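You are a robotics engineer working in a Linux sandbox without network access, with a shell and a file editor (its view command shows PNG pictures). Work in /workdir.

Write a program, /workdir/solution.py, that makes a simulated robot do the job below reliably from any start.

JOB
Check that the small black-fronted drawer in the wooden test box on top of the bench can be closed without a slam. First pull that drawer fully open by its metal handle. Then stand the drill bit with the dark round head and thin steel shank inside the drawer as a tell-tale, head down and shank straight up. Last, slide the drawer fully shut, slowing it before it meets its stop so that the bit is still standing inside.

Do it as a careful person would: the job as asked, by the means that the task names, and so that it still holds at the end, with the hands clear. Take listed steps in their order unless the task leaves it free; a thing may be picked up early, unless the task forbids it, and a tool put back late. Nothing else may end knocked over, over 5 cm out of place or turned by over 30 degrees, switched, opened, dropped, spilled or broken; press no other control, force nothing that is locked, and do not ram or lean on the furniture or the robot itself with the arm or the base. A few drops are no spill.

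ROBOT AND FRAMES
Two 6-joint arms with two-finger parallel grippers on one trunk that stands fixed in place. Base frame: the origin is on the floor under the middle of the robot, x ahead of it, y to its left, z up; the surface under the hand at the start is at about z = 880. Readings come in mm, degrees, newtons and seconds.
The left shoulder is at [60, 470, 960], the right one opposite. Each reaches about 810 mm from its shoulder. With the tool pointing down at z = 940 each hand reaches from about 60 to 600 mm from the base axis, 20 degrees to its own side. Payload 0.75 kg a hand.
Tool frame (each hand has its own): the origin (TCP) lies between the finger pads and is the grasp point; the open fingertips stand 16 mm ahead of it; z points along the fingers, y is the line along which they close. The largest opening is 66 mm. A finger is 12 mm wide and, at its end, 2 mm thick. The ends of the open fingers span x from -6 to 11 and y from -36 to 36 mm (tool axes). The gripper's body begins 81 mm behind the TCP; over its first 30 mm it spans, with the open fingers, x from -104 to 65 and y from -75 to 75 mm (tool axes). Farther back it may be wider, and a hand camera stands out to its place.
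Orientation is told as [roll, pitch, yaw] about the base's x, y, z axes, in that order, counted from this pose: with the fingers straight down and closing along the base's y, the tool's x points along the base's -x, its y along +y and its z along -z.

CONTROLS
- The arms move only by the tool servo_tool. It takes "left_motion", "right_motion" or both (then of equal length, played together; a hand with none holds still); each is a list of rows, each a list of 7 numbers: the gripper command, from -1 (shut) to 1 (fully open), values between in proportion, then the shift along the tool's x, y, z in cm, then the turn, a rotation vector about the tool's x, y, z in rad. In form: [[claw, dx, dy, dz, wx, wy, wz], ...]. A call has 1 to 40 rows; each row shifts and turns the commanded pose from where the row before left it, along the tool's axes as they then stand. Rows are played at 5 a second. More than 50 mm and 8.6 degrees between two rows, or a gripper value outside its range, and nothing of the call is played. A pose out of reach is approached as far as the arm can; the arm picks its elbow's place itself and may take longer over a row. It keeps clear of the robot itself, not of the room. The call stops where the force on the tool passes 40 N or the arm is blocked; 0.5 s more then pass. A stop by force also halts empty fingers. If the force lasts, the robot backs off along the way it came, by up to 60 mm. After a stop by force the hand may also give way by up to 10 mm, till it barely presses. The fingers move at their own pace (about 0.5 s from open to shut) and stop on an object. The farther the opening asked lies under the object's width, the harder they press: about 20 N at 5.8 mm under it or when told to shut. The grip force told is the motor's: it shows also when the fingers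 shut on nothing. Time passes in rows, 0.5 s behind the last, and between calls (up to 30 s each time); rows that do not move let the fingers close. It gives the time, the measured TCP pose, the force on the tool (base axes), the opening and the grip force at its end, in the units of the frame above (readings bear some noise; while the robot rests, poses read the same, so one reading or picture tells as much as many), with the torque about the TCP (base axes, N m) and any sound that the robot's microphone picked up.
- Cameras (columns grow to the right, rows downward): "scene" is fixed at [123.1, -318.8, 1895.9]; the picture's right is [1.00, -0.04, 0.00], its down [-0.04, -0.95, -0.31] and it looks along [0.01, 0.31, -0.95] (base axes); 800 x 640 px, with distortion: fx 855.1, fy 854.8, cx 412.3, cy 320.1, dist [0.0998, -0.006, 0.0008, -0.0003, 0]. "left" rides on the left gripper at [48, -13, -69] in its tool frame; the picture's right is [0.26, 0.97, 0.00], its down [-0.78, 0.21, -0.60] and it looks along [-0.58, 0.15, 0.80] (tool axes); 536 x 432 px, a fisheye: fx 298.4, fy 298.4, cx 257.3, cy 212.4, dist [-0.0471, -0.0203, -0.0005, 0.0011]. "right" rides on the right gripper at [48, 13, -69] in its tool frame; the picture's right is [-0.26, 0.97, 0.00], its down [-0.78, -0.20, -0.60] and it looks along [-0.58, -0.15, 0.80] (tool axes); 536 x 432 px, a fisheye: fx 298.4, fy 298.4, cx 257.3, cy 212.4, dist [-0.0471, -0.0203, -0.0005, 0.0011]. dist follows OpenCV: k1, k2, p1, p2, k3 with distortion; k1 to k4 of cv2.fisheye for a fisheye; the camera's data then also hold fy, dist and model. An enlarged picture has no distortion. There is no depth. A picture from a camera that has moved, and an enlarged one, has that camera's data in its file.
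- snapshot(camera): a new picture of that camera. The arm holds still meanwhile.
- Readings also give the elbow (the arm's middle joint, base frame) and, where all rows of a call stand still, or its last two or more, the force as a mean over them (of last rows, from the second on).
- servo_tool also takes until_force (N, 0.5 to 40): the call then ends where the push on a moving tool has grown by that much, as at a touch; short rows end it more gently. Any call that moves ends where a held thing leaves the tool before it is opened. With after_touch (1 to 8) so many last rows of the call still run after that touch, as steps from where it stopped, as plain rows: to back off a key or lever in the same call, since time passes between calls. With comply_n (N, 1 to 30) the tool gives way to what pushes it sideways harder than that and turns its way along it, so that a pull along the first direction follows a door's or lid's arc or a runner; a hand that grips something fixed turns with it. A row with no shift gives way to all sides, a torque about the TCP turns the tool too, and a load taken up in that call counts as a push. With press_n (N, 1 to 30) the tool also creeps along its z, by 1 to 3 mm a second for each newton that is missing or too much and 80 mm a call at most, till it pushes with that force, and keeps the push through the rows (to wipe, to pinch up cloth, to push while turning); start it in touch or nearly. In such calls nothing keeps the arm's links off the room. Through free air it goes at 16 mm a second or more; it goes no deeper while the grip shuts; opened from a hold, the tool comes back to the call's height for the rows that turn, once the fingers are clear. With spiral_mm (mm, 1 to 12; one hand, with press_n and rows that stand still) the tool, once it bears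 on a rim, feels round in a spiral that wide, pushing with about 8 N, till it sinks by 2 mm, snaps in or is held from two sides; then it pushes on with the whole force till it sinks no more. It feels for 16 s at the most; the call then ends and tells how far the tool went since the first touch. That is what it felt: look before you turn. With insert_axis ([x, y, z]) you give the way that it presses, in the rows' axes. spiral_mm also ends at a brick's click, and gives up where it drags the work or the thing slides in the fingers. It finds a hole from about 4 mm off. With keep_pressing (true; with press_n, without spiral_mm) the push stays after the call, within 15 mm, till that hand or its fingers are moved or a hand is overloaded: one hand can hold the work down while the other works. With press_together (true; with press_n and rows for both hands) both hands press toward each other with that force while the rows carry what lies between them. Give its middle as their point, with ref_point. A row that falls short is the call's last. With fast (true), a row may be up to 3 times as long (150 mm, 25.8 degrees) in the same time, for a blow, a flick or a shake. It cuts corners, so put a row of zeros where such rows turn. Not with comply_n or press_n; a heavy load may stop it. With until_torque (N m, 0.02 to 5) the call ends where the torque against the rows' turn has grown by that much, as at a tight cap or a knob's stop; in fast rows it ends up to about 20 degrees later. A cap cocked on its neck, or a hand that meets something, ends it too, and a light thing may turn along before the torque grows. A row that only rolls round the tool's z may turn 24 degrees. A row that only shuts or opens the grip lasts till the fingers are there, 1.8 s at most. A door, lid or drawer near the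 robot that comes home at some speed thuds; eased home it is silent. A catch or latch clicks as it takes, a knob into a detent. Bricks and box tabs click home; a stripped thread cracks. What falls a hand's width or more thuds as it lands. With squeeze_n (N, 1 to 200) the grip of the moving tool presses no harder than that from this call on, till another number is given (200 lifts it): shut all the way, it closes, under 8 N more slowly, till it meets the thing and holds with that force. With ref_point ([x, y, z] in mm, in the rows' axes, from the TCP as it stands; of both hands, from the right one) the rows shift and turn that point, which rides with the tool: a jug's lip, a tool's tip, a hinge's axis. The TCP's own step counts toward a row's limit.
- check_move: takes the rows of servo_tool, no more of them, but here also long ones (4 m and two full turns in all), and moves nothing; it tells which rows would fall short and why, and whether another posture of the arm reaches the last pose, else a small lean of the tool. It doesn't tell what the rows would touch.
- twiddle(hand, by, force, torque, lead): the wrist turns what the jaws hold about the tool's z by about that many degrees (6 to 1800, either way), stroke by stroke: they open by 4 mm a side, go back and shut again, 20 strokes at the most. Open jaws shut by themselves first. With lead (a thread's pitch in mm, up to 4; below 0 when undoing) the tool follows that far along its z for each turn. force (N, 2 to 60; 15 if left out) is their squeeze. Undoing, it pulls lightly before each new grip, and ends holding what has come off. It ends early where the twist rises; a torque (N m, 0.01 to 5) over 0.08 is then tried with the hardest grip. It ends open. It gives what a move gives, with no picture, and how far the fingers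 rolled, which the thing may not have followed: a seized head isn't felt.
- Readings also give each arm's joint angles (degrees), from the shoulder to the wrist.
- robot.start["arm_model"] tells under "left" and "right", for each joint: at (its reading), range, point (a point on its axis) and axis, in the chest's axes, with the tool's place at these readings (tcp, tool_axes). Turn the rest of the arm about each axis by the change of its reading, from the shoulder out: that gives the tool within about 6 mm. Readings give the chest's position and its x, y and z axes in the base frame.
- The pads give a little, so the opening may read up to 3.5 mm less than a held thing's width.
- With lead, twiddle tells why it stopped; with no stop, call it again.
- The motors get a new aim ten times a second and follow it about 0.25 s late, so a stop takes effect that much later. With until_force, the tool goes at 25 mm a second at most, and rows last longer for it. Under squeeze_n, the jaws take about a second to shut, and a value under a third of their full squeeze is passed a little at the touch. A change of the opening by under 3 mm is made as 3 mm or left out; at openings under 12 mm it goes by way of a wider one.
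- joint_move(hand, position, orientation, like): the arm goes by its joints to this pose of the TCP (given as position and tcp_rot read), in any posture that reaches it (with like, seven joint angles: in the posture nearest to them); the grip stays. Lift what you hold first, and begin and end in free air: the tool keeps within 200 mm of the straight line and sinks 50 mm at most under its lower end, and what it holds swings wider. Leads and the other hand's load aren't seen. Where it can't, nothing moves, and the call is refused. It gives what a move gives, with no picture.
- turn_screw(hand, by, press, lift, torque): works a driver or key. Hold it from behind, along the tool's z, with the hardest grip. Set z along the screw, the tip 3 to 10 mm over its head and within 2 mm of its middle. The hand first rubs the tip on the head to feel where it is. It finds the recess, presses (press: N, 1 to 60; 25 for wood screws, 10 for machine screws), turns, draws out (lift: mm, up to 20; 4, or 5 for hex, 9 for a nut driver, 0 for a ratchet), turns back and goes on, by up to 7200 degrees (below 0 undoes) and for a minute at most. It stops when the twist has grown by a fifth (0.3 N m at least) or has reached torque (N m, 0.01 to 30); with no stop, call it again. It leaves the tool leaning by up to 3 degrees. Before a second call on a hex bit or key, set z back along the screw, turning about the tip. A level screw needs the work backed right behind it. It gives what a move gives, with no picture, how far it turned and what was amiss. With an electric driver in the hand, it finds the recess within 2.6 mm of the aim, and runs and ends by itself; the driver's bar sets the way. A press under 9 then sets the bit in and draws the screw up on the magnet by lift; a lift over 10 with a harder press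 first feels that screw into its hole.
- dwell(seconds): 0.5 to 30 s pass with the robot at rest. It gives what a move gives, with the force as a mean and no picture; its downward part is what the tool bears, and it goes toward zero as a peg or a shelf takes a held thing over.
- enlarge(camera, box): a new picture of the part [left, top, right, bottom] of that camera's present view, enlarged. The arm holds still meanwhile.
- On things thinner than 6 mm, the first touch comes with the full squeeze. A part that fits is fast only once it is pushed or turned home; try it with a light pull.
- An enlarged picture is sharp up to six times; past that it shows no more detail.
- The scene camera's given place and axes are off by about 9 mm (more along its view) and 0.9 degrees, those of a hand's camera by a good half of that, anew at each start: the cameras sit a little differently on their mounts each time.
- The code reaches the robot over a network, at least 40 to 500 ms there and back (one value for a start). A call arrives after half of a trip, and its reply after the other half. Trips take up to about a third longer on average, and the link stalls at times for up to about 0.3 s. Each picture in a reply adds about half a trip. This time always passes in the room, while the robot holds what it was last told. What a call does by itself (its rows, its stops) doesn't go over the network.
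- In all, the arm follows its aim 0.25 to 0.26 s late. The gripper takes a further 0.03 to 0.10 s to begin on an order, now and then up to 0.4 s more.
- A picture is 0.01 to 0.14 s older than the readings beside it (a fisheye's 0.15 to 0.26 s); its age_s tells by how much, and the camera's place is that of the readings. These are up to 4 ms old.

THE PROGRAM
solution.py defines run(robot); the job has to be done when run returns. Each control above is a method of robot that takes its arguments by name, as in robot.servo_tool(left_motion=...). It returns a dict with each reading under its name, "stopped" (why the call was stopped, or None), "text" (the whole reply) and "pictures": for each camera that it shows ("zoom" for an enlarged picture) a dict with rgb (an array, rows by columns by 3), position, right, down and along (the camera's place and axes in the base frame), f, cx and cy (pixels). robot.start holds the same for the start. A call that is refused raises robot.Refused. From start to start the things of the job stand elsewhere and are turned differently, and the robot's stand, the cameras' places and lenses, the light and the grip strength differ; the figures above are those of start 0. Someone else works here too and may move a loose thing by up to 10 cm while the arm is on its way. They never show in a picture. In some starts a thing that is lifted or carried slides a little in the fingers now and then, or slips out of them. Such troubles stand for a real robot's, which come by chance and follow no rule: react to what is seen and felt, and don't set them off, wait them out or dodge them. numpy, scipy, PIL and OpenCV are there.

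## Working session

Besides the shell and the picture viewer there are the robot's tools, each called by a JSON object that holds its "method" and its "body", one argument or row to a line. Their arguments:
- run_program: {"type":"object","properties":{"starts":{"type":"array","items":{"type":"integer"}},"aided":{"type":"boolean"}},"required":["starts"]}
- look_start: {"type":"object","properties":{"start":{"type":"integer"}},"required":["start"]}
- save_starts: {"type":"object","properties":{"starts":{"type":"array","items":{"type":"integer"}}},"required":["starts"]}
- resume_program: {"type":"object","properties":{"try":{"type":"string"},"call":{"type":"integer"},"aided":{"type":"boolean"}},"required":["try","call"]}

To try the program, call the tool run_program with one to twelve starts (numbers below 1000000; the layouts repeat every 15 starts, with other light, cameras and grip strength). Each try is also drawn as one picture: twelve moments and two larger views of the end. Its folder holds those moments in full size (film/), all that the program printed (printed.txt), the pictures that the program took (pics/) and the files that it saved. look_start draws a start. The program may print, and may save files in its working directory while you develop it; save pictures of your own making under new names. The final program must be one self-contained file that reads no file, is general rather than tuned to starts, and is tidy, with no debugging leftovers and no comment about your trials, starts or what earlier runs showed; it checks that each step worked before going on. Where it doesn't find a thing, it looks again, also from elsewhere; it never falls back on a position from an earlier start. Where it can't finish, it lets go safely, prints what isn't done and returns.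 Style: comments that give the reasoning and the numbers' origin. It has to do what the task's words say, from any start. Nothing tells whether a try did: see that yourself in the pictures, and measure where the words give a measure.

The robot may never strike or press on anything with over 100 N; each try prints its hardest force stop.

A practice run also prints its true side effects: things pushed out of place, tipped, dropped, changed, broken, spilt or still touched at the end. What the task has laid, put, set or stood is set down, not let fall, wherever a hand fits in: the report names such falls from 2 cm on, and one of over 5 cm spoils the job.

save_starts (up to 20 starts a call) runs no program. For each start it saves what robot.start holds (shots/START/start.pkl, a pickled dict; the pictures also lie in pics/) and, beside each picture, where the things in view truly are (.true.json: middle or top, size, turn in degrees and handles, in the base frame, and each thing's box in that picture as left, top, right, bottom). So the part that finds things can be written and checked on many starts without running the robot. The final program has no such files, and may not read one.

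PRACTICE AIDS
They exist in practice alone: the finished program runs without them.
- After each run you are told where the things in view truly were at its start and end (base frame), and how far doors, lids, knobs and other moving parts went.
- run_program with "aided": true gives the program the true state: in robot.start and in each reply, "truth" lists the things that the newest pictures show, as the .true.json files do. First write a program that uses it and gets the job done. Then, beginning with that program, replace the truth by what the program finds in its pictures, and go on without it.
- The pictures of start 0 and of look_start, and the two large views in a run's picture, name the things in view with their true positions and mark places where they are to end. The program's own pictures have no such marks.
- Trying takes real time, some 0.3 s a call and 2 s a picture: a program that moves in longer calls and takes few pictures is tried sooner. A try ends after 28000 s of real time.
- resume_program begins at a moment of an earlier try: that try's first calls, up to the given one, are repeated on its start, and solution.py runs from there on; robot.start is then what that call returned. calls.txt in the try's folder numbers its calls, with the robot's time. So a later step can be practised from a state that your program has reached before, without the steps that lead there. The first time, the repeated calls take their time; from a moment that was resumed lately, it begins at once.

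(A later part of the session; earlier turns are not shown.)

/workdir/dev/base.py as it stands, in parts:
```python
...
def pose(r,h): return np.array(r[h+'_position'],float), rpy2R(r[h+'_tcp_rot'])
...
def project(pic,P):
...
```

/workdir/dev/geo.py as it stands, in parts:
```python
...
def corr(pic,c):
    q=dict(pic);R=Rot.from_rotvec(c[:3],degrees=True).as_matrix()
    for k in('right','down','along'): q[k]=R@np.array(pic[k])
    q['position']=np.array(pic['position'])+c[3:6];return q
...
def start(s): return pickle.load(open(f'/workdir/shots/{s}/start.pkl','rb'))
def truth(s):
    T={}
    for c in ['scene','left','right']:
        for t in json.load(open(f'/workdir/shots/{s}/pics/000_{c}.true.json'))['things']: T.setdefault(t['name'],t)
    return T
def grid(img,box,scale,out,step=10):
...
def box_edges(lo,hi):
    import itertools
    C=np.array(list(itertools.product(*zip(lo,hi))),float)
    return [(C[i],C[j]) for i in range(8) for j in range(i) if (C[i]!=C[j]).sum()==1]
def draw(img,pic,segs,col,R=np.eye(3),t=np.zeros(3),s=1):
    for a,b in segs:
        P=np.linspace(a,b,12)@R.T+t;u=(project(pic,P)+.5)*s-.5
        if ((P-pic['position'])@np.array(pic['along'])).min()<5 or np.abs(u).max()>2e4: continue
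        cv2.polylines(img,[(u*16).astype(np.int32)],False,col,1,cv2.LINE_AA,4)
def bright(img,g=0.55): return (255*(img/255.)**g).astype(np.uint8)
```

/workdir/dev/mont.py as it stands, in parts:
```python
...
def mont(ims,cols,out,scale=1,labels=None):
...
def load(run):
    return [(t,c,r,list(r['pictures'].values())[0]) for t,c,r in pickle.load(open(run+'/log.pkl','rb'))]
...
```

{"method": "run_program", "body": {
  "starts": [7]
}}

```text
start 7: the program ran to its end; ended at 29 s after 25 calls; force stops 0; side effects: none; picture: runs/005_start7/film.png
truly, at the start (base frame, mm): test drawer middle [523.0, 160.0, 937.0], slid to 0.0 (shut 0.0, open 220.0); 26 mm cup bit middle [267.0, -131.0, 914.0], turned 87.0 degrees; runner tester switch middle [397.0, -40.0, 978.0], turned to -0.0 degrees (shut 0.0, open 90.0); runner tester zero button middle [403.0, -40.0, 920.0], slid to -0.0 (shut 0.0, open 5.0); blank plaque middle [289.0, -208.0, 889.0], turned -90.0 degrees; branding press ram middle [469.0, -310.0, 1043.0], slid to -0.0 (shut 0.0, open 44.0); grooved carcass middle [370.0, 502.0, 927.0], turned 180.0 degrees; dowels drawer middle [444.0, 94.0, 716.0], slid to 0.0 (shut 0.0, open 336.0); branding press lever middle [473.0, -365.0, 1280.0], turned to -0.0 degrees (shut 0.0, open 80.0)
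truly, at the end (base frame, mm): test drawer middle [523.0, 160.0, 937.0], slid to 0.0 (shut 0.0, open 220.0); 26 mm cup bit middle [267.0, -131.0, 914.0], turned 87.0 degrees; die heater switch middle [347.0, -465.0, 928.0], turned to -0.0 degrees (shut 0.0, open 90.0); batch sample middle [284.0, -630.0, 889.0], turned -90.0 degrees; grooved carcass middle [370.0, 502.0, 927.0], turned 180.0 degrees; thickness gauge start button middle [314.0, -745.0, 921.0], slid to -0.0 (shut 0.0, open 5.0); thickness gauge ram middle [459.0, -670.0, 1042.0], slid to 0.0 (shut 0.0, open 45.0); blank plaque middle [289.0, -208.0, 889.0], turned -90.0 degrees; branding press ram middle [469.0, -310.0, 1043.0], slid to -0.0 (shut 0.0, open 44.0); branding press lever middle [473.0, -365.0, 1280.0], turned to -0.0 degrees (shut 0.0, open 80.0)
truly, parts that move: test drawer slides from 0 (shut) to 220 (open) mm: 0 at the start, 0 to 0 on the way, 0 at the end; runner tester switch turns from 0 (shut) to 90 (open) degrees: -0 at the start, -0 to -0 on the way, -0 at the end; runner tester zero button slides from 0 (shut) to 5 (open) mm: -0 at the start, -0 to -0 on the way, -0 at the end; branding press ram slides from 0 (shut) to 44 (open) mm: -0 at the start, -0 to -0 on the way, -0 at the end; dowels drawer slides from 0 (shut) to 336 (open) mm: 0 at the start, 0 to 0 on the way, 0 at the end; branding press lever turns from 0 (shut) to 80 (open) degrees: -0 at the start, -0 to -0 on the way, -0 at the end; die heater switch turns from 0 (shut) to 90 (open) degrees: -0 at the start, -0 to -0 on the way, -0 at the end; thickness gauge start button slides from 0 (shut) to 5 (open) mm: -0 at the start, -0 to -0 on the way, -0 at the end
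park left t 2.3 p [ 122.3  326.4 1082.1] err [ 2.3 -3.6  2.1] rerr [-0.1 -0.4  0.1] F [5.0, -7.5, 6.1] gap 65.9 0.0 None [] []
-46.635581189057085 25.16579964914506
side [ 6.10026510e-17 -6.38343387e-01  7.69751726e-01]
 right t 4.9 p [ 190.1 -118.3  995.3] err [ 0.1  1.7 -4.7] rerr [-0.8 -0.1 -0.5] F [3.3, 18.2, 2.5] gap 30.0 0.0 None [] []
front [-6.38343387e-01 -1.49413975e-16  7.69751726e-01]
 right t 9.1 p [ 189.1 -118.9  994.7] err [-0.9  1.1 -5.3] rerr [-0.9 -0.1  0.3] F [2.2, 16.2, 1.7] gap 30.0 0.0 None [] []
 right t 12.1 p [ 169.9 -247.6 1080.7] err [-0.1  2.4  0.7] rerr [ 0.2 -0.6 -0.2] F [4.1, 12.6, 5.3] gap 65.9 0.1 None [] []
 right t 13.1 p [ 169.8 -248.1 1080.7] err [-0.2  1.9  0.7] rerr [ 0.2 -0.5 -0.2] F [4.5, 10.7, 4.0] gap 65.9 0.0 None [] []
 right t 14.0 p [ 169.8 -248.1 1080.4] err [-0.2  1.9  0.4] rerr [ 0.1 -0.5 -0.2] F [3.8, 11.3, 3.4] gap 65.9 0.1 None [] []
 right t 15.6 p [ 169.8 -248.5 1080.3] err [-0.2  1.5  0.3] rerr [ 0.1 -0.3 -0.2] F [3.3, 9.4, 1.4] gap 49.9 0.0 None [] []
 right t 16.6 p [ 169.8 -248.7 1080.2] err [-0.2  1.3  0.2] rerr [ 0.1 -0.3 -0.2] F [3.4, 7.6, 1.9] gap 49.9 0.1 None [] []
 right t 18.4 p [ 169.8 -249.1 1080.2] err [-0.2  0.9  0.2] rerr [ 0.1 -0.2 -0.3] F [3.4, 9.2, 2.1] gap 33.1 0.1 None [] []
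 right t 19.4 p [ 169.6 -249.4 1080.4] err [-0.4  0.6  0.4] rerr [ 0.1 -0.2 -0.3] F [3.1, 8.7, 2.7] gap 33.1 0.1 None [] []
 right t 21.2 p [ 169.6 -249.6 1080.3] err [-0.4  0.4  0.3] rerr [ 0.1 -0.2  0. ] F [5.3, 9.8, 5.5] gap 17.2 0.1 None [] []
 right t 22.1 p [ 169.5 -249.7 1080.3] err [-0.5  0.3  0.3] rerr [ 0.1 -0.2  0. ] F [4.4, 9.2, 4.3] gap 17.2 0.1 None [] []
 right t 23.7 p [ 169.4 -249.8 1080.2] err [-0.6  0.2  0.2] rerr [ 0.1 -0.2  0. ] F [5.8, 9.7, 6.0] gap 0.0 15.3 None [] []
 right t 24.7 p [ 169.3 -249.9 1080.1] err [-0.7  0.1  0.1] rerr [ 0.1 -0.2  0. ] F [4.5, 9.9, 6.1] gap 0.0 15.9 None [] []
 right t 27.8 p [  99.1 -502.4 1097.8] err [-0.9 -2.4 -2.2] rerr [ 1.5 -0.3  0.5] F [0.5, -2.2, -3.1] gap 65.5 0.0 None [] []
```

```bash
cd /workdir; python3 - <<'EOF'
import sys; sys.path.insert(0,'dev')
from geo import *
c=np.load('dev/c7.npy')
LL=load('runs/005_start7'); L={t:p for t,_,r,p in LL}; Rd={t:r for t,_,r,p in LL}
L4=load('runs/004_start7'); 
hand=[((-28,-75,-104),(28,75,-81)),((-110,-22,-150),(-55,22,-98)),((42,3,-92),(66,23,-66)),((-22,-30,-225),(25,30,-104))]
ims=[]
def pose_from_cam(p,sg):
    Mt=np.array([[sg*.26,.97,0],[-.78,sg*.205,-.6],[-.58,sg*.15,.8]]); U,_,V=np.linalg.svd(Mt);Mt=U@V
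    R=np.array([p['right'],p['down'],p['along']]).T@Mt
    return p['position']-R@[48,-13*sg,-69],R
sets=[(L['side'],pose(Rd['side_r'],'right')),(L['front'],pose(Rd['front_r'],'right'))]
d4={t if cc=='scene' else cc+':'+t:p for t,cc,r,p in L4}
sets.append((d4['zhand'],pose_from_cam(d4['right:b80'],-1)))
for pic,(p,R) in sets:
    pic=corr(pic,c);im=bright(pic['rgb'],.5).copy()
    for lo,hi in hand: draw(im,pic,box_edges(lo,hi),(0,255,0),R,p)
    draw(im,pic,[((-6,0,16),(11,0,16)),((11,0,16),(35,0,-50)),((35,0,-50),(20,0,-81)),((-6,0,16),(-20,0,-81))],(255,0,0),R,p+R[:,1]*18)
    ims.append(im)
H=np.array([368,160,948.])
pic=corr(L['press'],c);im=pic['rgb'].copy()
W=[((40,-255,-60),(140,-145,100)),((-22,-570,-68),(230,-370,-44)),((55,-515,150),(230,-425,215)),((76,-495,30),(126,-445,150)),((-10,-670,-68),(80,-580,40))]
for lo,hi in W: draw(im,pic,box_edges(lo,hi),(0,255,0),np.eye(3),H)
ims.append(im)
mont(ims,2,'view/a.png',1)
EOF
```

```text
(no output)
```

View /workdir/view/a.png

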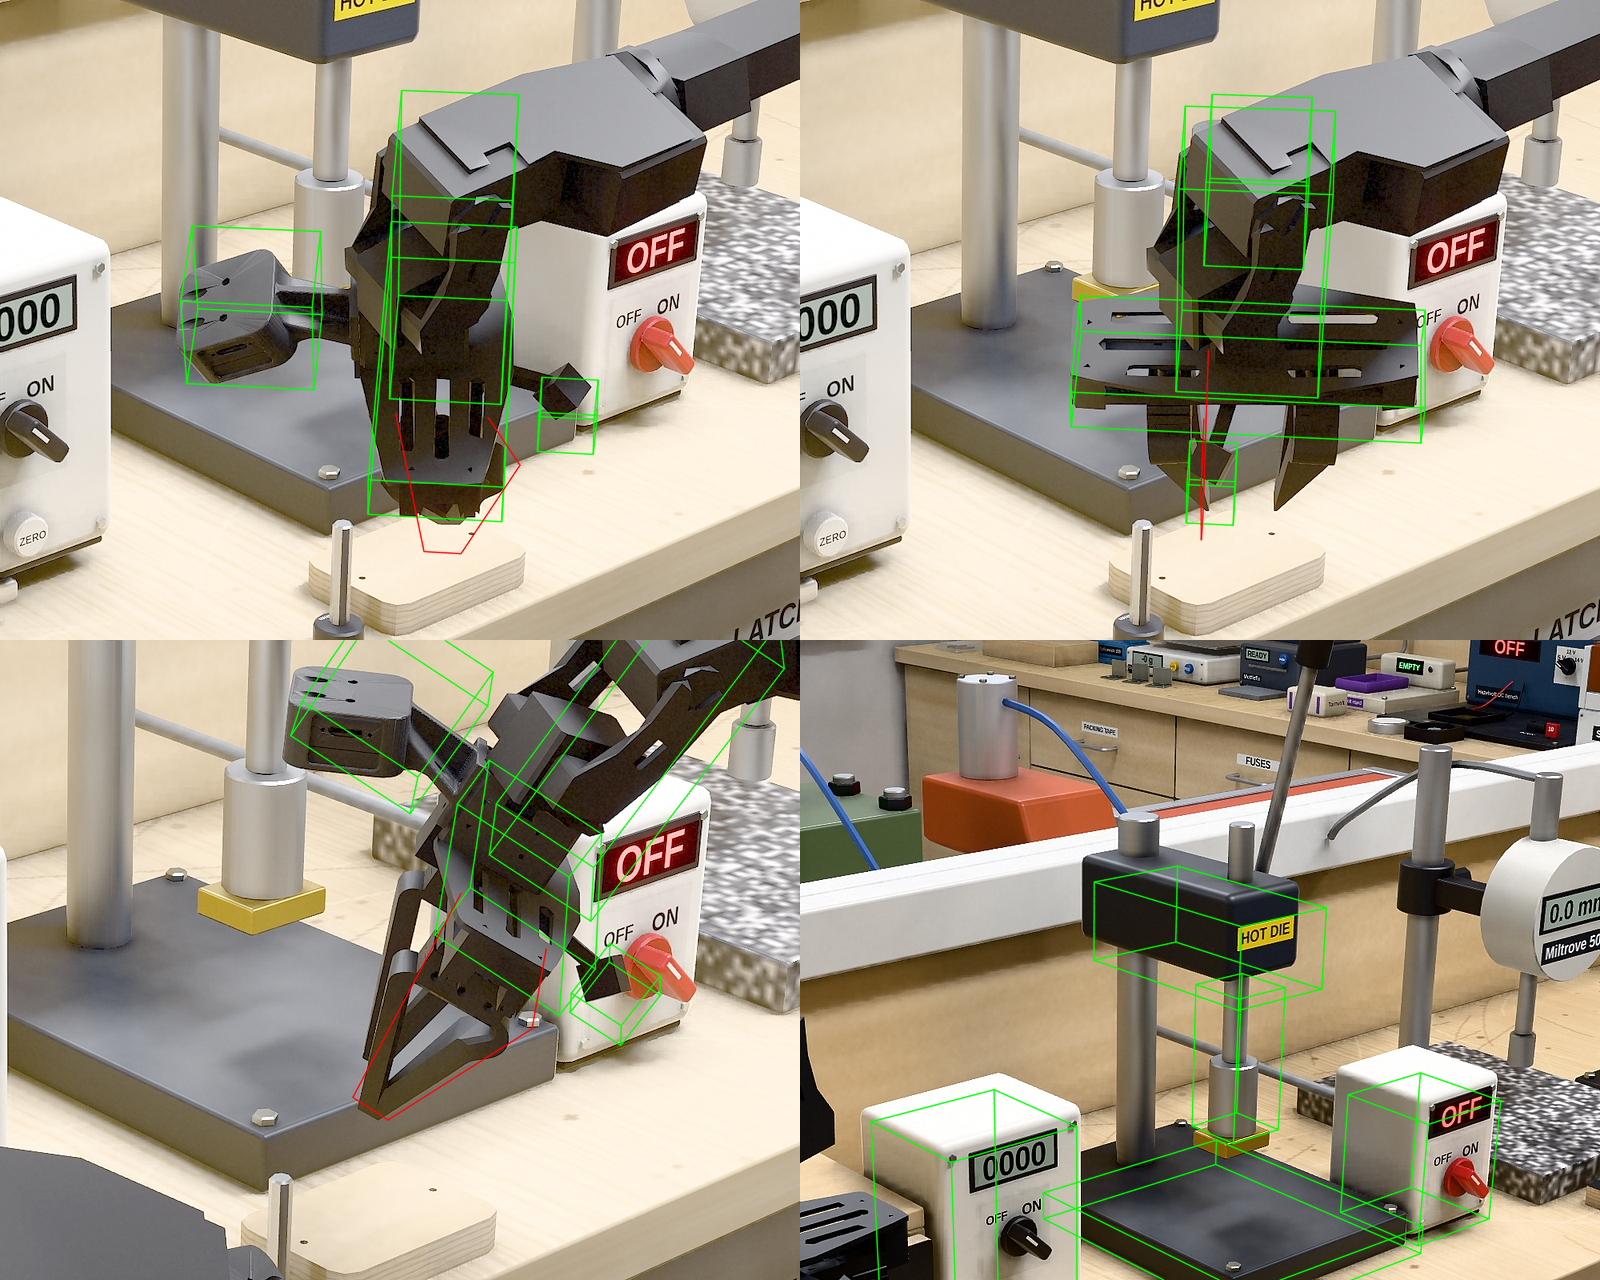

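```bash
cd /workdir; cat >> dev/geo.py <<'EOF'
from scipy.optimize import least_squares
def scene_corr(s):
    pic=start(s)['pictures']['scene'];obs=[]
    for t in json.load(open(f'/workdir/shots/{s}/pics/000_scene.true.json'))['things']:
        if 'box' in t and any(k in t['name'] for k in('switch','button','plaque')):
            b=t['box'];obs.append((((b[0]+b[2])/2-.5,(b[1]+b[3])/2-.5),t['centre']))
    f=lambda c:np.concatenate([(project(corr(pic,c),P)-u)/1. for u,P in obs]+[c[:3]/.9,c[3:]/6])
    o=least_squares(f,np.zeros(6));return corr(pic,o.x),o
EOF
cat > dev/ov.py <<'EOF'
from geo import *
W=[((40,-250,-58),(135,-150,112)),((20,-212,17),(40,-188,43)),((-10,-560,-68),(225,-380,-38)),((72,-505,165),(228,-435,232)),((82,-495,10),(120,-445,165)),((-10,-665,-68),(80,-585,55)),
((46,-128,-58),(330,128,65)),((34,-125,-49),(44,125,49)),((-128,236,-68),(400,254,600)),((-128,-900,-100),(400,236,-68))]
ims=[]
for s,box in ((16,(50,0,800,480)),(14,(150,0,800,480)),(17,(350,0,800,640)),(9,(0,200,800,640))):
    pic,o=scene_corr(s);print(s,o.x.round(1),np.abs(o.fun).max().round(1));H=np.array(truth(s)['test drawer']['handles'][0])
    sc=1.4;im=cv2.resize(pic['rgb'],None,fx=sc,fy=sc,interpolation=cv2.INTER_CUBIC)
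    for lo,hi in W: draw(im,pic,box_edges(lo,hi),(0,255,0),np.eye(3),H,sc)
    b=(np.array(box)*sc).astype(int);ims.append(im[b[1]:b[3],b[0]:b[2]])
mont(ims,2,'/workdir/view/a.png')
EOF
cd dev; python3 ov.py
```

```text
16 [-0.2 -0.1 -1.  -0.7  6.1  8.7] 5.8
14 [ -1.9  -1.9   2.3 -28.1 -48.2  21.9] 8.0
17 [ 0.8 -0.1 -1.2  0.4  0.9 -5.4] 3.5
9 [-1.4 -0.1 -0.3  6.4  2.8  5.9] 3.0
```

View /workdir/view/a.png

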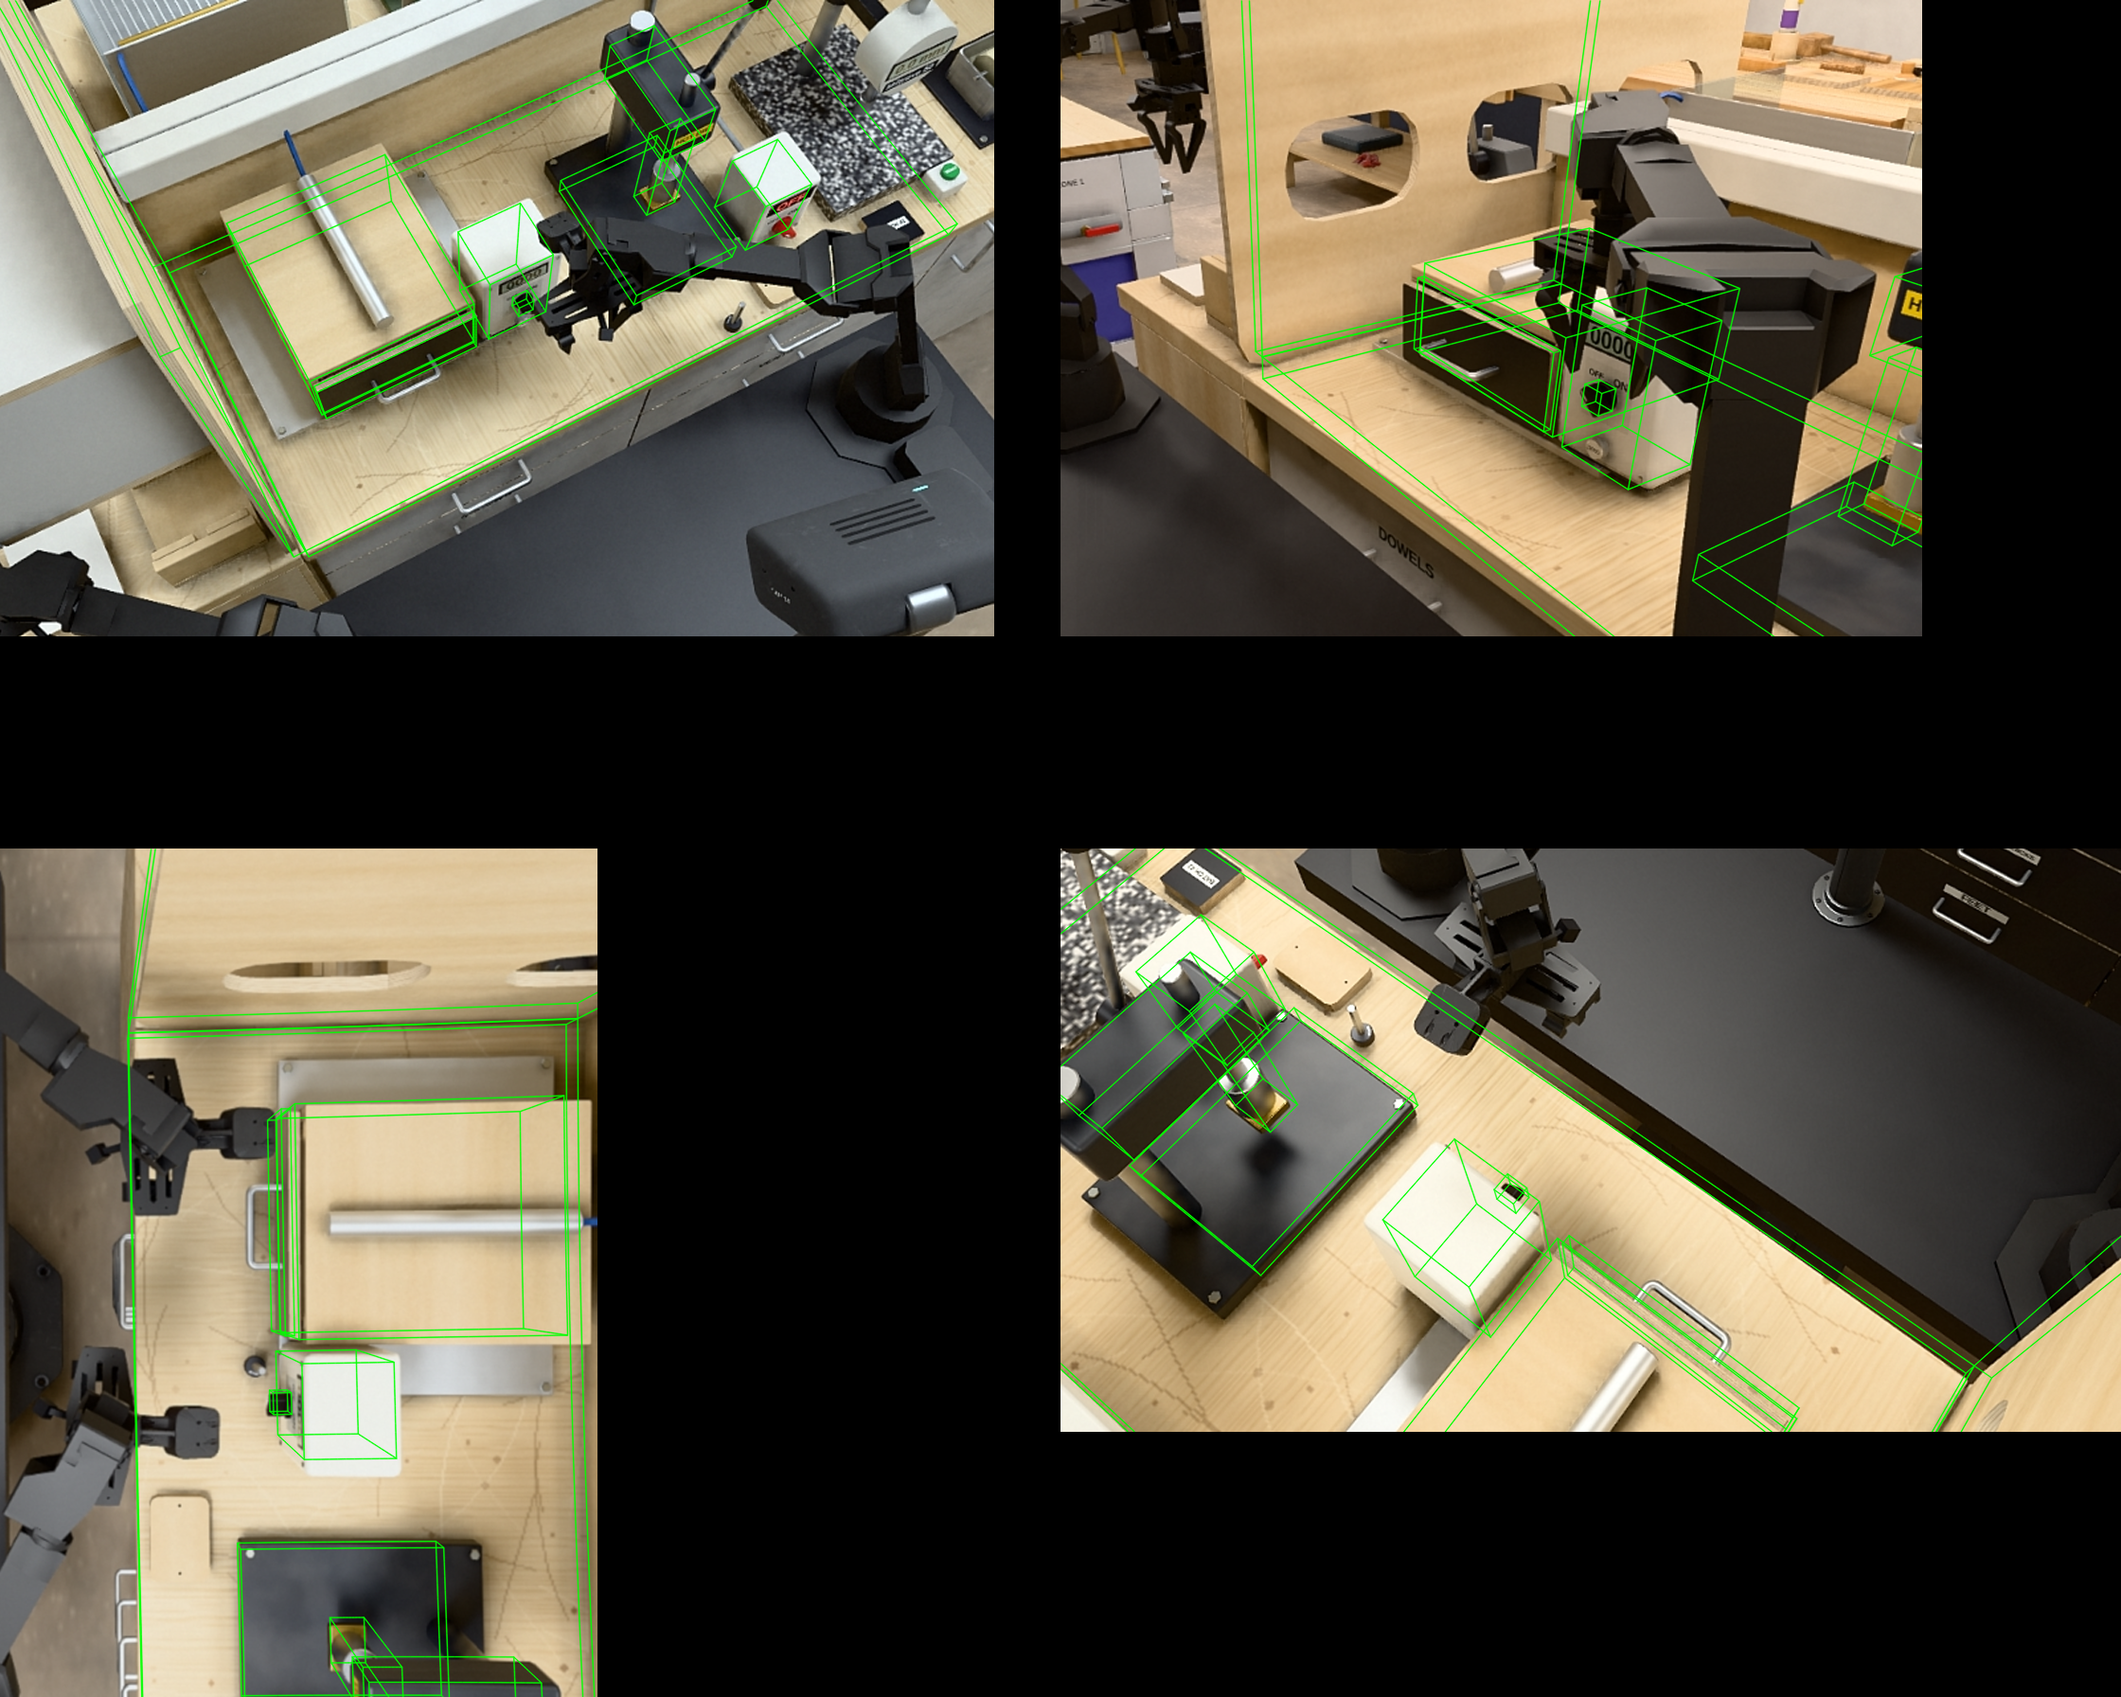

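```bash
cd /workdir/dev; python3 - <<'EOF'
from geo import *
L={t:p for t,_,r,p in load('../runs/005_start7')}
print([k for k in L if k.startswith('gap')])
grid(bright(start(5)['pictures']['right']['rgb'],.45),(0,100,536,432),2.0,'/workdir/view/a.png')
a=cv2.imread('/workdir/view/a.png')
grid(bright(start(5)['pictures']['left']['rgb'],.45),(0,100,536,432),2.0,'/workdir/view/a.png')
b=cv2.imread('/workdir/view/a.png')
cv2.imwrite('/workdir/view/a.png',np.vstack([a,b]))
for s in range(6):
    st=start(s)
    for h in('left','right'):
        p=st['pictures'][h];P,R=pose(st,h)
        print(s,h,(R.T@(p['position']-P)).round(1),(np.array([p['right'],p['down'],p['along']])@R).round(3).tolist(),p['f'],p['cx'],p['cy'],p['rgb'].shape,p['dist'])
EOF
```

```text
['gap65', 'gap49', 'gap33', 'gap17', 'gap0']
0 left [ 47.9 -12.  -69.2] [[0.256, 0.967, 0.001], [-0.775, 0.205, -0.597], [-0.577, 0.152, 0.802]] 298.4 257.3 212.4 (432, 536, 3) [-0.0471 -0.0203 -0.0005  0.0011]
0 right [ 48.3  11.  -70.2] [[-0.256, 0.967, 0.001], [-0.775, -0.205, -0.597], [-0.577, -0.154, 0.802]] 298.4 257.3 212.4 (432, 536, 3) [-0.0471 -0.0203 -0.0005  0.0011]
1 left [ 47.7 -12.3 -69.4] [[0.257, 0.966, 0.0], [-0.776, 0.207, -0.596], [-0.576, 0.153, 0.803]] 298.4 257.3 212.4 (432, 536, 3) [-0.0471 -0.0203 -0.0005  0.0011]
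1 right [ 48.2  11.2 -70.3] [[-0.256, 0.967, 0.001], [-0.777, -0.205, -0.596], [-0.576, -0.153, 0.803]] 298.4 257.3 212.4 (432, 536, 3) [-0.0471 -0.0203 -0.0005  0.0011]
2 left [ 46.9 -12.5 -69.1] [[0.256, 0.967, 0.001], [-0.776, 0.206, -0.597], [-0.577, 0.152, 0.802]] 298.4 257.3 212.4 (432, 536, 3) [-0.0471 -0.0203 -0.0005  0.0011]
2 right [ 49.6  12.6 -70.4] [[-0.257, 0.967, 0.002], [-0.775, -0.205, -0.597], [-0.577, -0.155, 0.802]] 298.4 257.3 212.4 (432, 536, 3) [-0.0471 -0.0203 -0.0005  0.0011]
3 left [ 47.9 -12.  -69. ] [[0.257, 0.966, -0.002], [-0.775, 0.205, -0.597], [-0.577, 0.155, 0.802]] 298.4 257.3 212.4 (432, 536, 3) [-0.0471 -0.0203 -0.0005  0.0011]
3 right [ 49.3  11.  -70.4] [[-0.255, 0.967, -0.001], [-0.776, -0.206, -0.596], [-0.576, -0.151, 0.803]] 298.4 257.3 212.4 (432, 536, 3) [-0.0471 -0.0203 -0.0005  0.0011]
4 left [ 47.9 -11.9 -69.1] [[0.255, 0.967, -0.001], [-0.776, 0.204, -0.597], [-0.577, 0.154, 0.802]] 298.4 257.3 212.4 (432, 536, 3) [-0.0471 -0.0203 -0.0005  0.0011]
4 right [ 48.6  10.9 -70.4] [[-0.255, 0.967, -0.0], [-0.776, -0.205, -0.596], [-0.576, -0.152, 0.803]] 298.4 257.3 212.4 (432, 536, 3) [-0.0471 -0.0203 -0.0005  0.0011]
5 left [ 48.1 -13.  -69.5] [[0.255, 0.967, -0.0], [-0.776, 0.204, -0.597], [-0.578, 0.152, 0.802]] 298.4 257.3 212.4 (432, 536, 3) [-0.0471 -0.0203 -0.0005  0.0011]
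5 right [ 46.4  14.3 -70.5] [[-0.256, 0.967, 0.0], [-0.775, -0.205, -0.598], [-0.578, -0.153, 0.802]] 298.4 257.3 212.4 (432, 536, 3) [-0.0471 -0.0203 -0.0005  0.0011]
```

View /workdir/view/a.png

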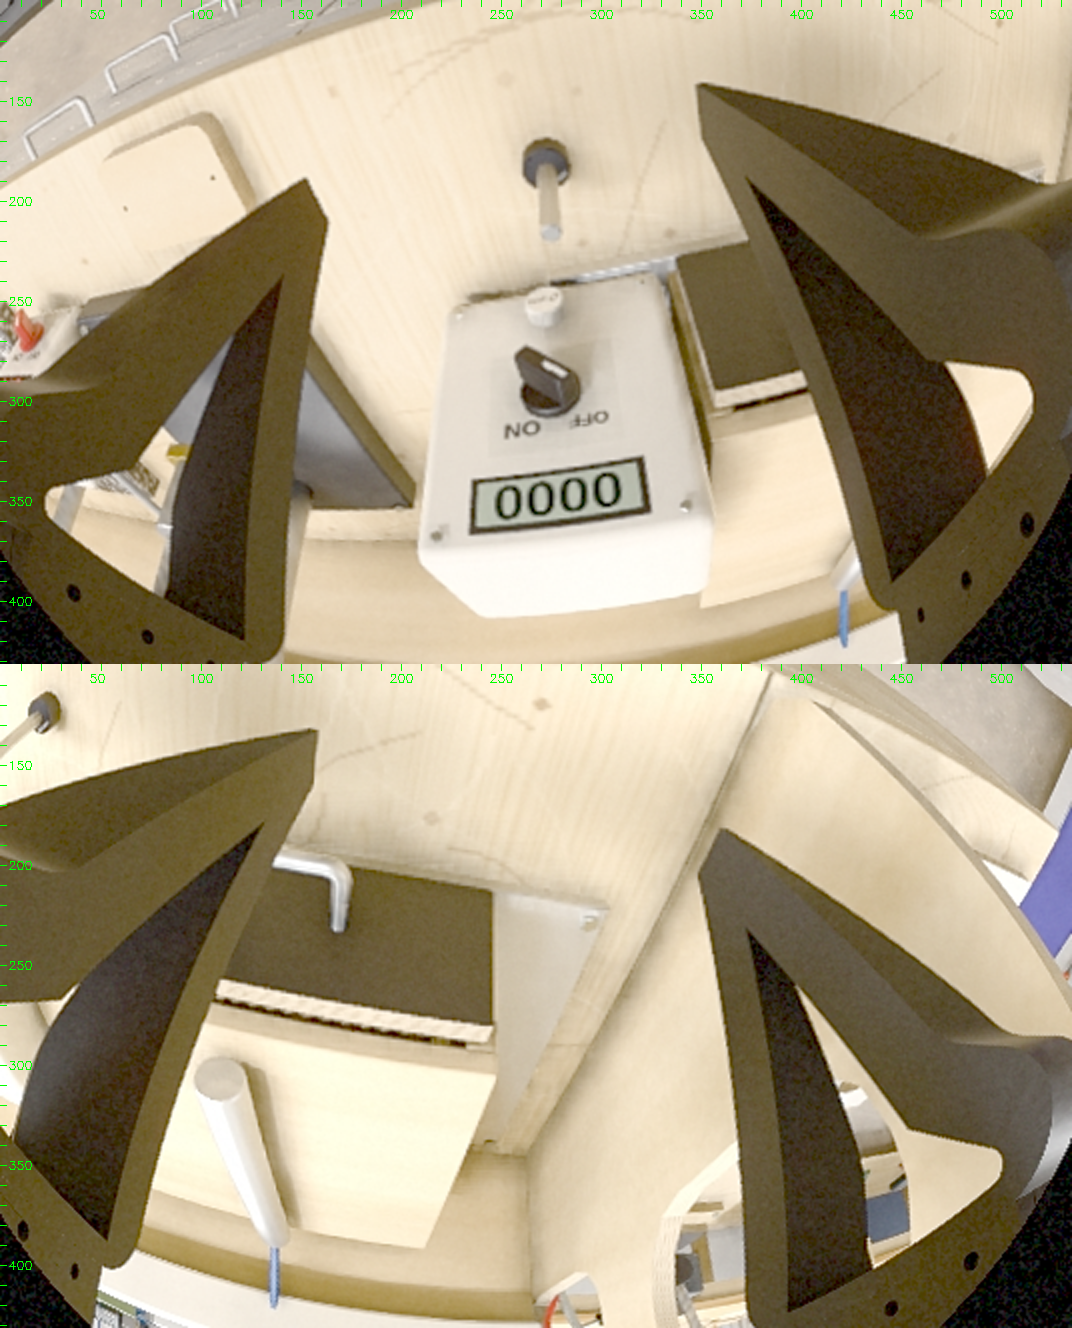

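{"method": "save_starts", "body": {
  "starts": [20,21,22,23,24,25,26,27,28,29,30,31,32,33,34,35,36,37,38,39]
}}

```text
shots/20: start.pkl, pics/000_scene.true.json, pics/000_right.true.json, pics/000_left.true.json
shots/21: start.pkl, pics/000_scene.true.json, pics/000_right.true.json, pics/000_left.true.json
shots/22: start.pkl, pics/000_scene.true.json, pics/000_right.true.json, pics/000_left.true.json
shots/23: start.pkl, pics/000_scene.true.json, pics/000_right.true.json, pics/000_left.true.json
shots/24: start.pkl, pics/000_scene.true.json, pics/000_right.true.json, pics/000_left.true.json
shots/25: start.pkl, pics/000_scene.true.json, pics/000_right.true.json, pics/000_left.true.json
shots/26: start.pkl, pics/000_scene.true.json, pics/000_right.true.json, pics/000_left.true.json
shots/27: start.pkl, pics/000_scene.true.json, pics/000_right.true.json, pics/000_left.true.json
shots/28: start.pkl, pics/000_scene.true.json, pics/000_right.true.json, pics/000_left.true.json
shots/29: start.pkl, pics/000_scene.true.json, pics/000_right.true.json, pics/000_left.true.json
shots/30: start.pkl, pics/000_scene.true.json, pics/000_right.true.json, pics/000_left.true.json
shots/31: start.pkl, pics/000_scene.true.json, pics/000_right.true.json, pics/000_left.true.json
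shots/32: start.pkl, pics/000_scene.true.json, pics/000_right.true.json, pics/000_left.true.json
shots/33: start.pkl, pics/000_scene.true.json, pics/000_right.true.json, pics/000_left.true.json
shots/34: start.pkl, pics/000_scene.true.json, pics/000_right.true.json, pics/000_left.true.json
shots/35: start.pkl, pics/000_scene.true.json, pics/000_right.true.json, pics/000_left.true.json
shots/36: start.pkl, pics/000_scene.true.json, pics/000_right.true.json, pics/000_left.true.json
shots/37: start.pkl, pics/000_scene.true.json, pics/000_right.true.json, pics/000_left.true.json
shots/38: start.pkl, pics/000_scene.true.json, pics/000_right.true.json, pics/000_left.true.json
shots/39: start.pkl, pics/000_scene.true.json, pics/000_right.true.json, pics/000_left.true.json
```

{"method": "save_starts", "body": {
  "starts": [40,41,42,43,44,45,46,47,48,49,50,51,52,53,54,55,56,57,58,59]
}}

```text
shots/40: start.pkl, pics/000_scene.true.json, pics/000_right.true.json, pics/000_left.true.json
shots/41: start.pkl, pics/000_scene.true.json, pics/000_right.true.json, pics/000_left.true.json
shots/42: start.pkl, pics/000_scene.true.json, pics/000_right.true.json, pics/000_left.true.json
shots/43: start.pkl, pics/000_scene.true.json, pics/000_right.true.json, pics/000_left.true.json
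shots/44: start.pkl, pics/000_scene.true.json, pics/000_right.true.json, pics/000_left.true.json
shots/45: start.pkl, pics/000_scene.true.json, pics/000_right.true.json, pics/000_left.true.json
shots/46: start.pkl, pics/000_scene.true.json, pics/000_right.true.json, pics/000_left.true.json
shots/47: start.pkl, pics/000_scene.true.json, pics/000_right.true.json, pics/000_left.true.json
shots/48: start.pkl, pics/000_scene.true.json, pics/000_right.true.json, pics/000_left.true.json
shots/49: start.pkl, pics/000_scene.true.json, pics/000_right.true.json, pics/000_left.true.json
shots/50: start.pkl, pics/000_scene.true.json, pics/000_right.true.json, pics/000_left.true.json
shots/51: start.pkl, pics/000_scene.true.json, pics/000_right.true.json, pics/000_left.true.json
shots/52: start.pkl, pics/000_scene.true.json, pics/000_right.true.json, pics/000_left.true.json
shots/53: start.pkl, pics/000_scene.true.json, pics/000_right.true.json, pics/000_left.true.json
shots/54: start.pkl, pics/000_scene.true.json, pics/000_right.true.json, pics/000_left.true.json
shots/55: start.pkl, pics/000_scene.true.json, pics/000_right.true.json, pics/000_left.true.json
shots/56: start.pkl, pics/000_scene.true.json, pics/000_right.true.json, pics/000_left.true.json
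shots/57: start.pkl, pics/000_scene.true.json, pics/000_right.true.json, pics/000_left.true.json
shots/58: start.pkl, pics/000_scene.true.json, pics/000_right.true.json, pics/000_left.true.json
shots/59: start.pkl, pics/000_scene.true.json, pics/000_right.true.json, pics/000_left.true.json
```

```bash
cd /workdir/dev; python3 - <<'EOF'
from geo import *
for s in range(60):
    st=start(s);P=st['pictures']
    print(s,np.round(st['left_position']).astype(int),np.round(st['right_position']).astype(int),[ (P[c]['rgb'].shape[1],round(P[c]['f']),P[c].get('model','')[:1],int(P[c]['rgb'].mean())) for c in P],np.round(P['scene']['position']).astype(int), st['left_tcp_rot'] if max(np.abs(st['left_tcp_rot']+st['right_tcp_rot']))>3 else '')
EOF
```

```text
0 [ 268  109 1089] [ 264 -120 1096] [(800, 855, 'r', 108), (536, 298, 'f', 110), (536, 298, 'f', 102)] [ 123 -319 1896] 
1 [ 289  750 1071] [ 278  -83 1068] [(800, 855, 'r', 111), (536, 298, 'f', 111), (536, 298, 'f', 114)] [-143  281 2019] 
2 [ 298  294 1116] [ 290  -12 1066] [(800, 855, 'r', 114), (536, 298, 'f', 104), (536, 298, 'f', 104)] [ 361   25 1896] 
3 [ 291  202 1136] [ 286  -49 1067] [(800, 855, 'r', 88), (536, 298, 'f', 107), (536, 298, 'f', 106)] [ 342 -192 1888] 
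4 [ 318  154 1068] [ 273  -99 1068] [(800, 855, 'r', 100), (536, 298, 'f', 109), (536, 298, 'f', 86)] [ 398 -164 1887] 
5 [ 290  202 1103] [ 283  -66 1089] [(800, 855, 'r', 97), (536, 298, 'f', 104), (536, 298, 'f', 115)] [ 293  232 1889] 
6 [ 347  234 1069] [ 289  -26 1066] [(800, 813, 'r', 97), (536, 298, 'f', 82), (536, 298, 'f', 104)] [ 235 -138 1939] 
7 [ 292  201 1115] [ 290   -9 1067] [(800, 855, 'r', 92), (536, 298, 'f', 120), (536, 298, 'f', 86)] [-608  725 1546] 
8 [ 333  250 1069] [ 285  -56 1067] [(800, 672, 'r', 103), (536, 298, 'f', 110), (536, 298, 'f', 100)] [ 230  -77 1941] 
9 [ 289  747 1061] [ 271 -104 1102] [(800, 855, 'r', 104), (536, 298, 'f', 99), (536, 298, 'f', 106)] [ 634  285 2014] 
10 [ 289  202 1101] [ 286  -50 1067] [(800, 841, 'r', 105), (536, 298, 'f', 113), (536, 298, 'f', 113)] [ 236 -114 1913] 
11 [ 269  109 1069] [ 320 -153 1069] [(800, 855, 'r', 101), (536, 298, 'f', 120), (536, 298, 'f', 96)] [ 502 -222 2274] 
12 [ 289  203 1103] [ 283  -64 1068] [(800, 720, 'r', 106), (536, 298, 'f', 107), (536, 298, 'f', 108)] [ 185  -85 1959] 
13 [ 319  151 1068] [ 322 -149 1069] [(800, 855, 'r', 90), (536, 298, 'f', 117), (536, 298, 'f', 102)] [ 496  -57 1900] 
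14 [ 343  694 1063] [ 312 -168 1069] [(800, 750, 'r', 95), (536, 298, 'f', 106), (536, 298, 'f', 108)] [-275 -655 1428] 
15 [ 269  108 1068] [ 279  -80 1068] [(800, 855, 'r', 79), (536, 298, 'f', 110), (536, 298, 'f', 93)] [ 326 -116 1949] 
16 [ 227  673 1117] [ 283  -60 1067] [(800, 787, 'r', 115), (536, 298, 'f', 108), (536, 298, 'f', 115)] [-205  350 2324] 
17 [ 342  240 1068] [ 288  -33 1067] [(800, 855, 'r', 112), (536, 298, 'f', 110), (536, 298, 'f', 133)] [ 293  117 2257] 
18 [ 302  289 1122] [ 288  -39 1067] [(800, 855, 'r', 118), (536, 298, 'f', 109), (536, 298, 'f', 106)] [ 293  502 2188] 
19 [ 270  105 1068] [ 318 -155 1068] [(800, 855, 'r', 105), (536, 298, 'f', 102), (536, 298, 'f', 102)] [ 134  118 1868] 
20 [ 339  244 1072] [ 286  -46 1067] [(800, 855, 'r', 107), (536, 298, 'f', 103), (536, 298, 'f', 106)] [ 279  352 1850] 
21 [ 316  271 1070] [ 288  -30 1067] [(800, 855, 'r', 120), (536, 298, 'f', 110), (536, 298, 'f', 111)] [-116 -126 2222] 
22 [ 314  274 1118] [ 291    0 1047] [(800, 855, 'r', 82), (536, 298, 'f', 115), (536, 298, 'f', 105)] [ 280  -49 1926] 
23 [ 320  269 1137] [ 288  -36 1067] [(800, 855, 'r', 112), (536, 298, 'f', 104), (536, 298, 'f', 123)] [ 148  261 2262] 
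24 [ 287  208 1123] [ 273  -99 1068] [(800, 756, 'r', 102), (536, 298, 'f', 98), (536, 298, 'f', 119)] [ 290   44 1979] 
25 [ 313  166 1117] [ 286  -53 1068] [(800, 855, 'r', 85), (536, 298, 'f', 109), (536, 298, 'f', 106)] [ 435   55 1909] 
26 [ 309  171 1090] [ 277  -86 1101] [(800, 855, 'r', 94), (536, 298, 'f', 111), (536, 298, 'f', 128)] [ 477   70 1925] 
27 [ 354  223 1072] [ 288  -34 1067] [(800, 790, 'r', 88), (536, 298, 'f', 106), (536, 298, 'f', 123)] [ 350 -318 1912] 
28 [ 311  732 1109] [ 278  -83 1068] [(800, 855, 'r', 121), (536, 298, 'f', 109), (536, 298, 'f', 107)] [ 586  348 1966] 
29 [ 270  106 1095] [ 314 -163 1100] [(800, 670, 'r', 91), (536, 298, 'f', 110), (536, 298, 'f', 96)] [ 178 -279 1978] 
30 [ 309  730 1063] [ 273  -98 1068] [(800, 818, 'r', 98), (536, 298, 'f', 103), (536, 298, 'f', 125)] [-276 -505 1435] 
31 [ 288  749 1063] [ 278  -83 1068] [(800, 855, 'r', 102), (536, 298, 'f', 123), (536, 298, 'f', 101)] [ 440  169 2095] 
32 [ 365  302 1069] [ 289  -30 1067] [(800, 855, 'r', 93), (536, 298, 'f', 107), (536, 298, 'f', 108)] [ 366  277 1886] 
33 [ 311  279 1160] [ 288  -32 1067] [(800, 855, 'r', 100), (536, 298, 'f', 103), (536, 298, 'f', 98)] [ 325 -183 1879] 
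34 [ 305  179 1068] [ 266 -116 1068] [(800, 855, 'r', 96), (536, 298, 'f', 110), (536, 298, 'f', 102)] [ 700   66 1835] 
35 [ 299  190 1096] [ 280  -76 1097] [(800, 855, 'r', 109), (536, 298, 'f', 117), (536, 298, 'f', 117)] [ 228  288 2232] 
36 [ 358  216 1069] [ 288  -32 1067] [(800, 855, 'r', 105), (536, 298, 'f', 102), (536, 298, 'f', 117)] [ 219 -183 1930] 
37 [ 304  286 1114] [ 290  -10 1067] [(800, 855, 'r', 102), (536, 298, 'f', 114), (536, 298, 'f', 127)] [ 222 -340 2212] 
38 [ 303  183 1106] [ 283  -64 1067] [(800, 855, 'r', 113), (536, 298, 'f', 118), (536, 298, 'f', 120)] [ 148 -254 2263] 
39 [ 341  239 1069] [ 284  -62 1096] [(800, 620, 'r', 118), (536, 298, 'f', 109), (536, 298, 'f', 108)] [  61    1 1957] 
40 [ 294  197 1099] [ 276  -91 1110] [(800, 855, 'r', 84), (536, 298, 'f', 116), (536, 298, 'f', 103)] [ 429  -44 1909] 
41 [ 317  157 1069] [ 280  -76 1068] [(800, 826, 'r', 103), (536, 298, 'f', 113), (536, 298, 'f', 113)] [ 151 -342 1899] 
42 [ 273  761 1063] [ 279  -80 1068] [(800, 855, 'r', 117), (536, 298, 'f', 111), (536, 298, 'f', 102)] [ 229   19 2046] 
43 [ 304  181 1068] [ 281  -71 1068] [(800, 855, 'r', 77), (536, 298, 'f', 90), (536, 298, 'f', 108)] [ 608    6 1864] 
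44 [ 342  694 1068] [ 322 -147 1068] [(800, 744, 'r', 129), (536, 298, 'f', 118), (536, 298, 'f', 128)] [ 166  -73 2063] 
45 [ 310  732 1111] [ 275  -92 1115] [(800, 855, 'r', 87), (536, 298, 'f', 108), (536, 298, 'f', 107)] [ 536  170 2014] 
46 [ 342  240 1068] [ 283  -63 1067] [(800, 690, 'r', 102), (536, 298, 'f', 108), (536, 298, 'f', 116)] [  -9  154 1916] 
47 [ 329  310 1069] [ 289  -26 1067] [(800, 855, 'r', 111), (536, 298, 'f', 104), (536, 298, 'f', 104)] [ 303  255 2240] 
48 [ 303  288 1162] [ 290   -6 1066] [(800, 855, 'r', 97), (536, 298, 'f', 103), (536, 298, 'f', 122)] [ 344 -206 1866] 
49 [ 314  158 1094] [ 273  -98 1067] [(800, 855, 'r', 105), (536, 298, 'f', 108), (536, 298, 'f', 94)] [ 624   67 1866] 
50 [ 292  199 1133] [ 276  -88 1068] [(800, 855, 'r', 83), (536, 298, 'f', 118), (536, 298, 'f', 114)] [ 616   44 1860] 
51 [ 294  194 1100] [ 282  -66 1091] [(800, 833, 'r', 105), (536, 298, 'f', 118), (536, 298, 'f', 114)] [ 206 -154 1935] 
52 [ 310  279 1158] [ 287  -42 1067] [(800, 855, 'r', 107), (536, 298, 'f', 102), (536, 298, 'f', 115)] [ 228 -247 2242] 
53 [ 328  257 1069] [ 287  -46 1092] [(800, 855, 'r', 98), (536, 298, 'f', 108), (536, 298, 'f', 112)] [ 215 -165 1923] 
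54 [ 357  216 1068] [ 280  -76 1099] [(800, 582, 'r', 114), (536, 298, 'f', 95), (536, 298, 'f', 108)] [ 212 -134 1978] 
55 [ 290  200 1069] [ 274  -98 1068] [(800, 855, 'r', 103), (536, 298, 'f', 92), (536, 298, 'f', 106)] [ 348 -178 1888] 
56 [ 315  728 1111] [ 280  -77 1098] [(800, 802, 'r', 109), (536, 298, 'f', 110), (536, 298, 'f', 109)] [ 274 -174 1981] 
57 [ 274  763 1067] [ 288  -38 1067] [(800, 855, 'r', 113), (536, 298, 'f', 119), (536, 298, 'f', 109)] [ 165  124 2060] 
58 [ 359  216 1061] [ 271 -103 1069] [(800, 855, 'r', 99), (536, 298, 'f', 109), (536, 298, 'f', 115)] [ 463   87 1889] 
59 [ 342  694 1068] [ 258 -130 1106] [(800, 679, 'r', 110), (536, 298, 'f', 98), (536, 298, 'f', 107)] [ 176 -228 2020] 
```

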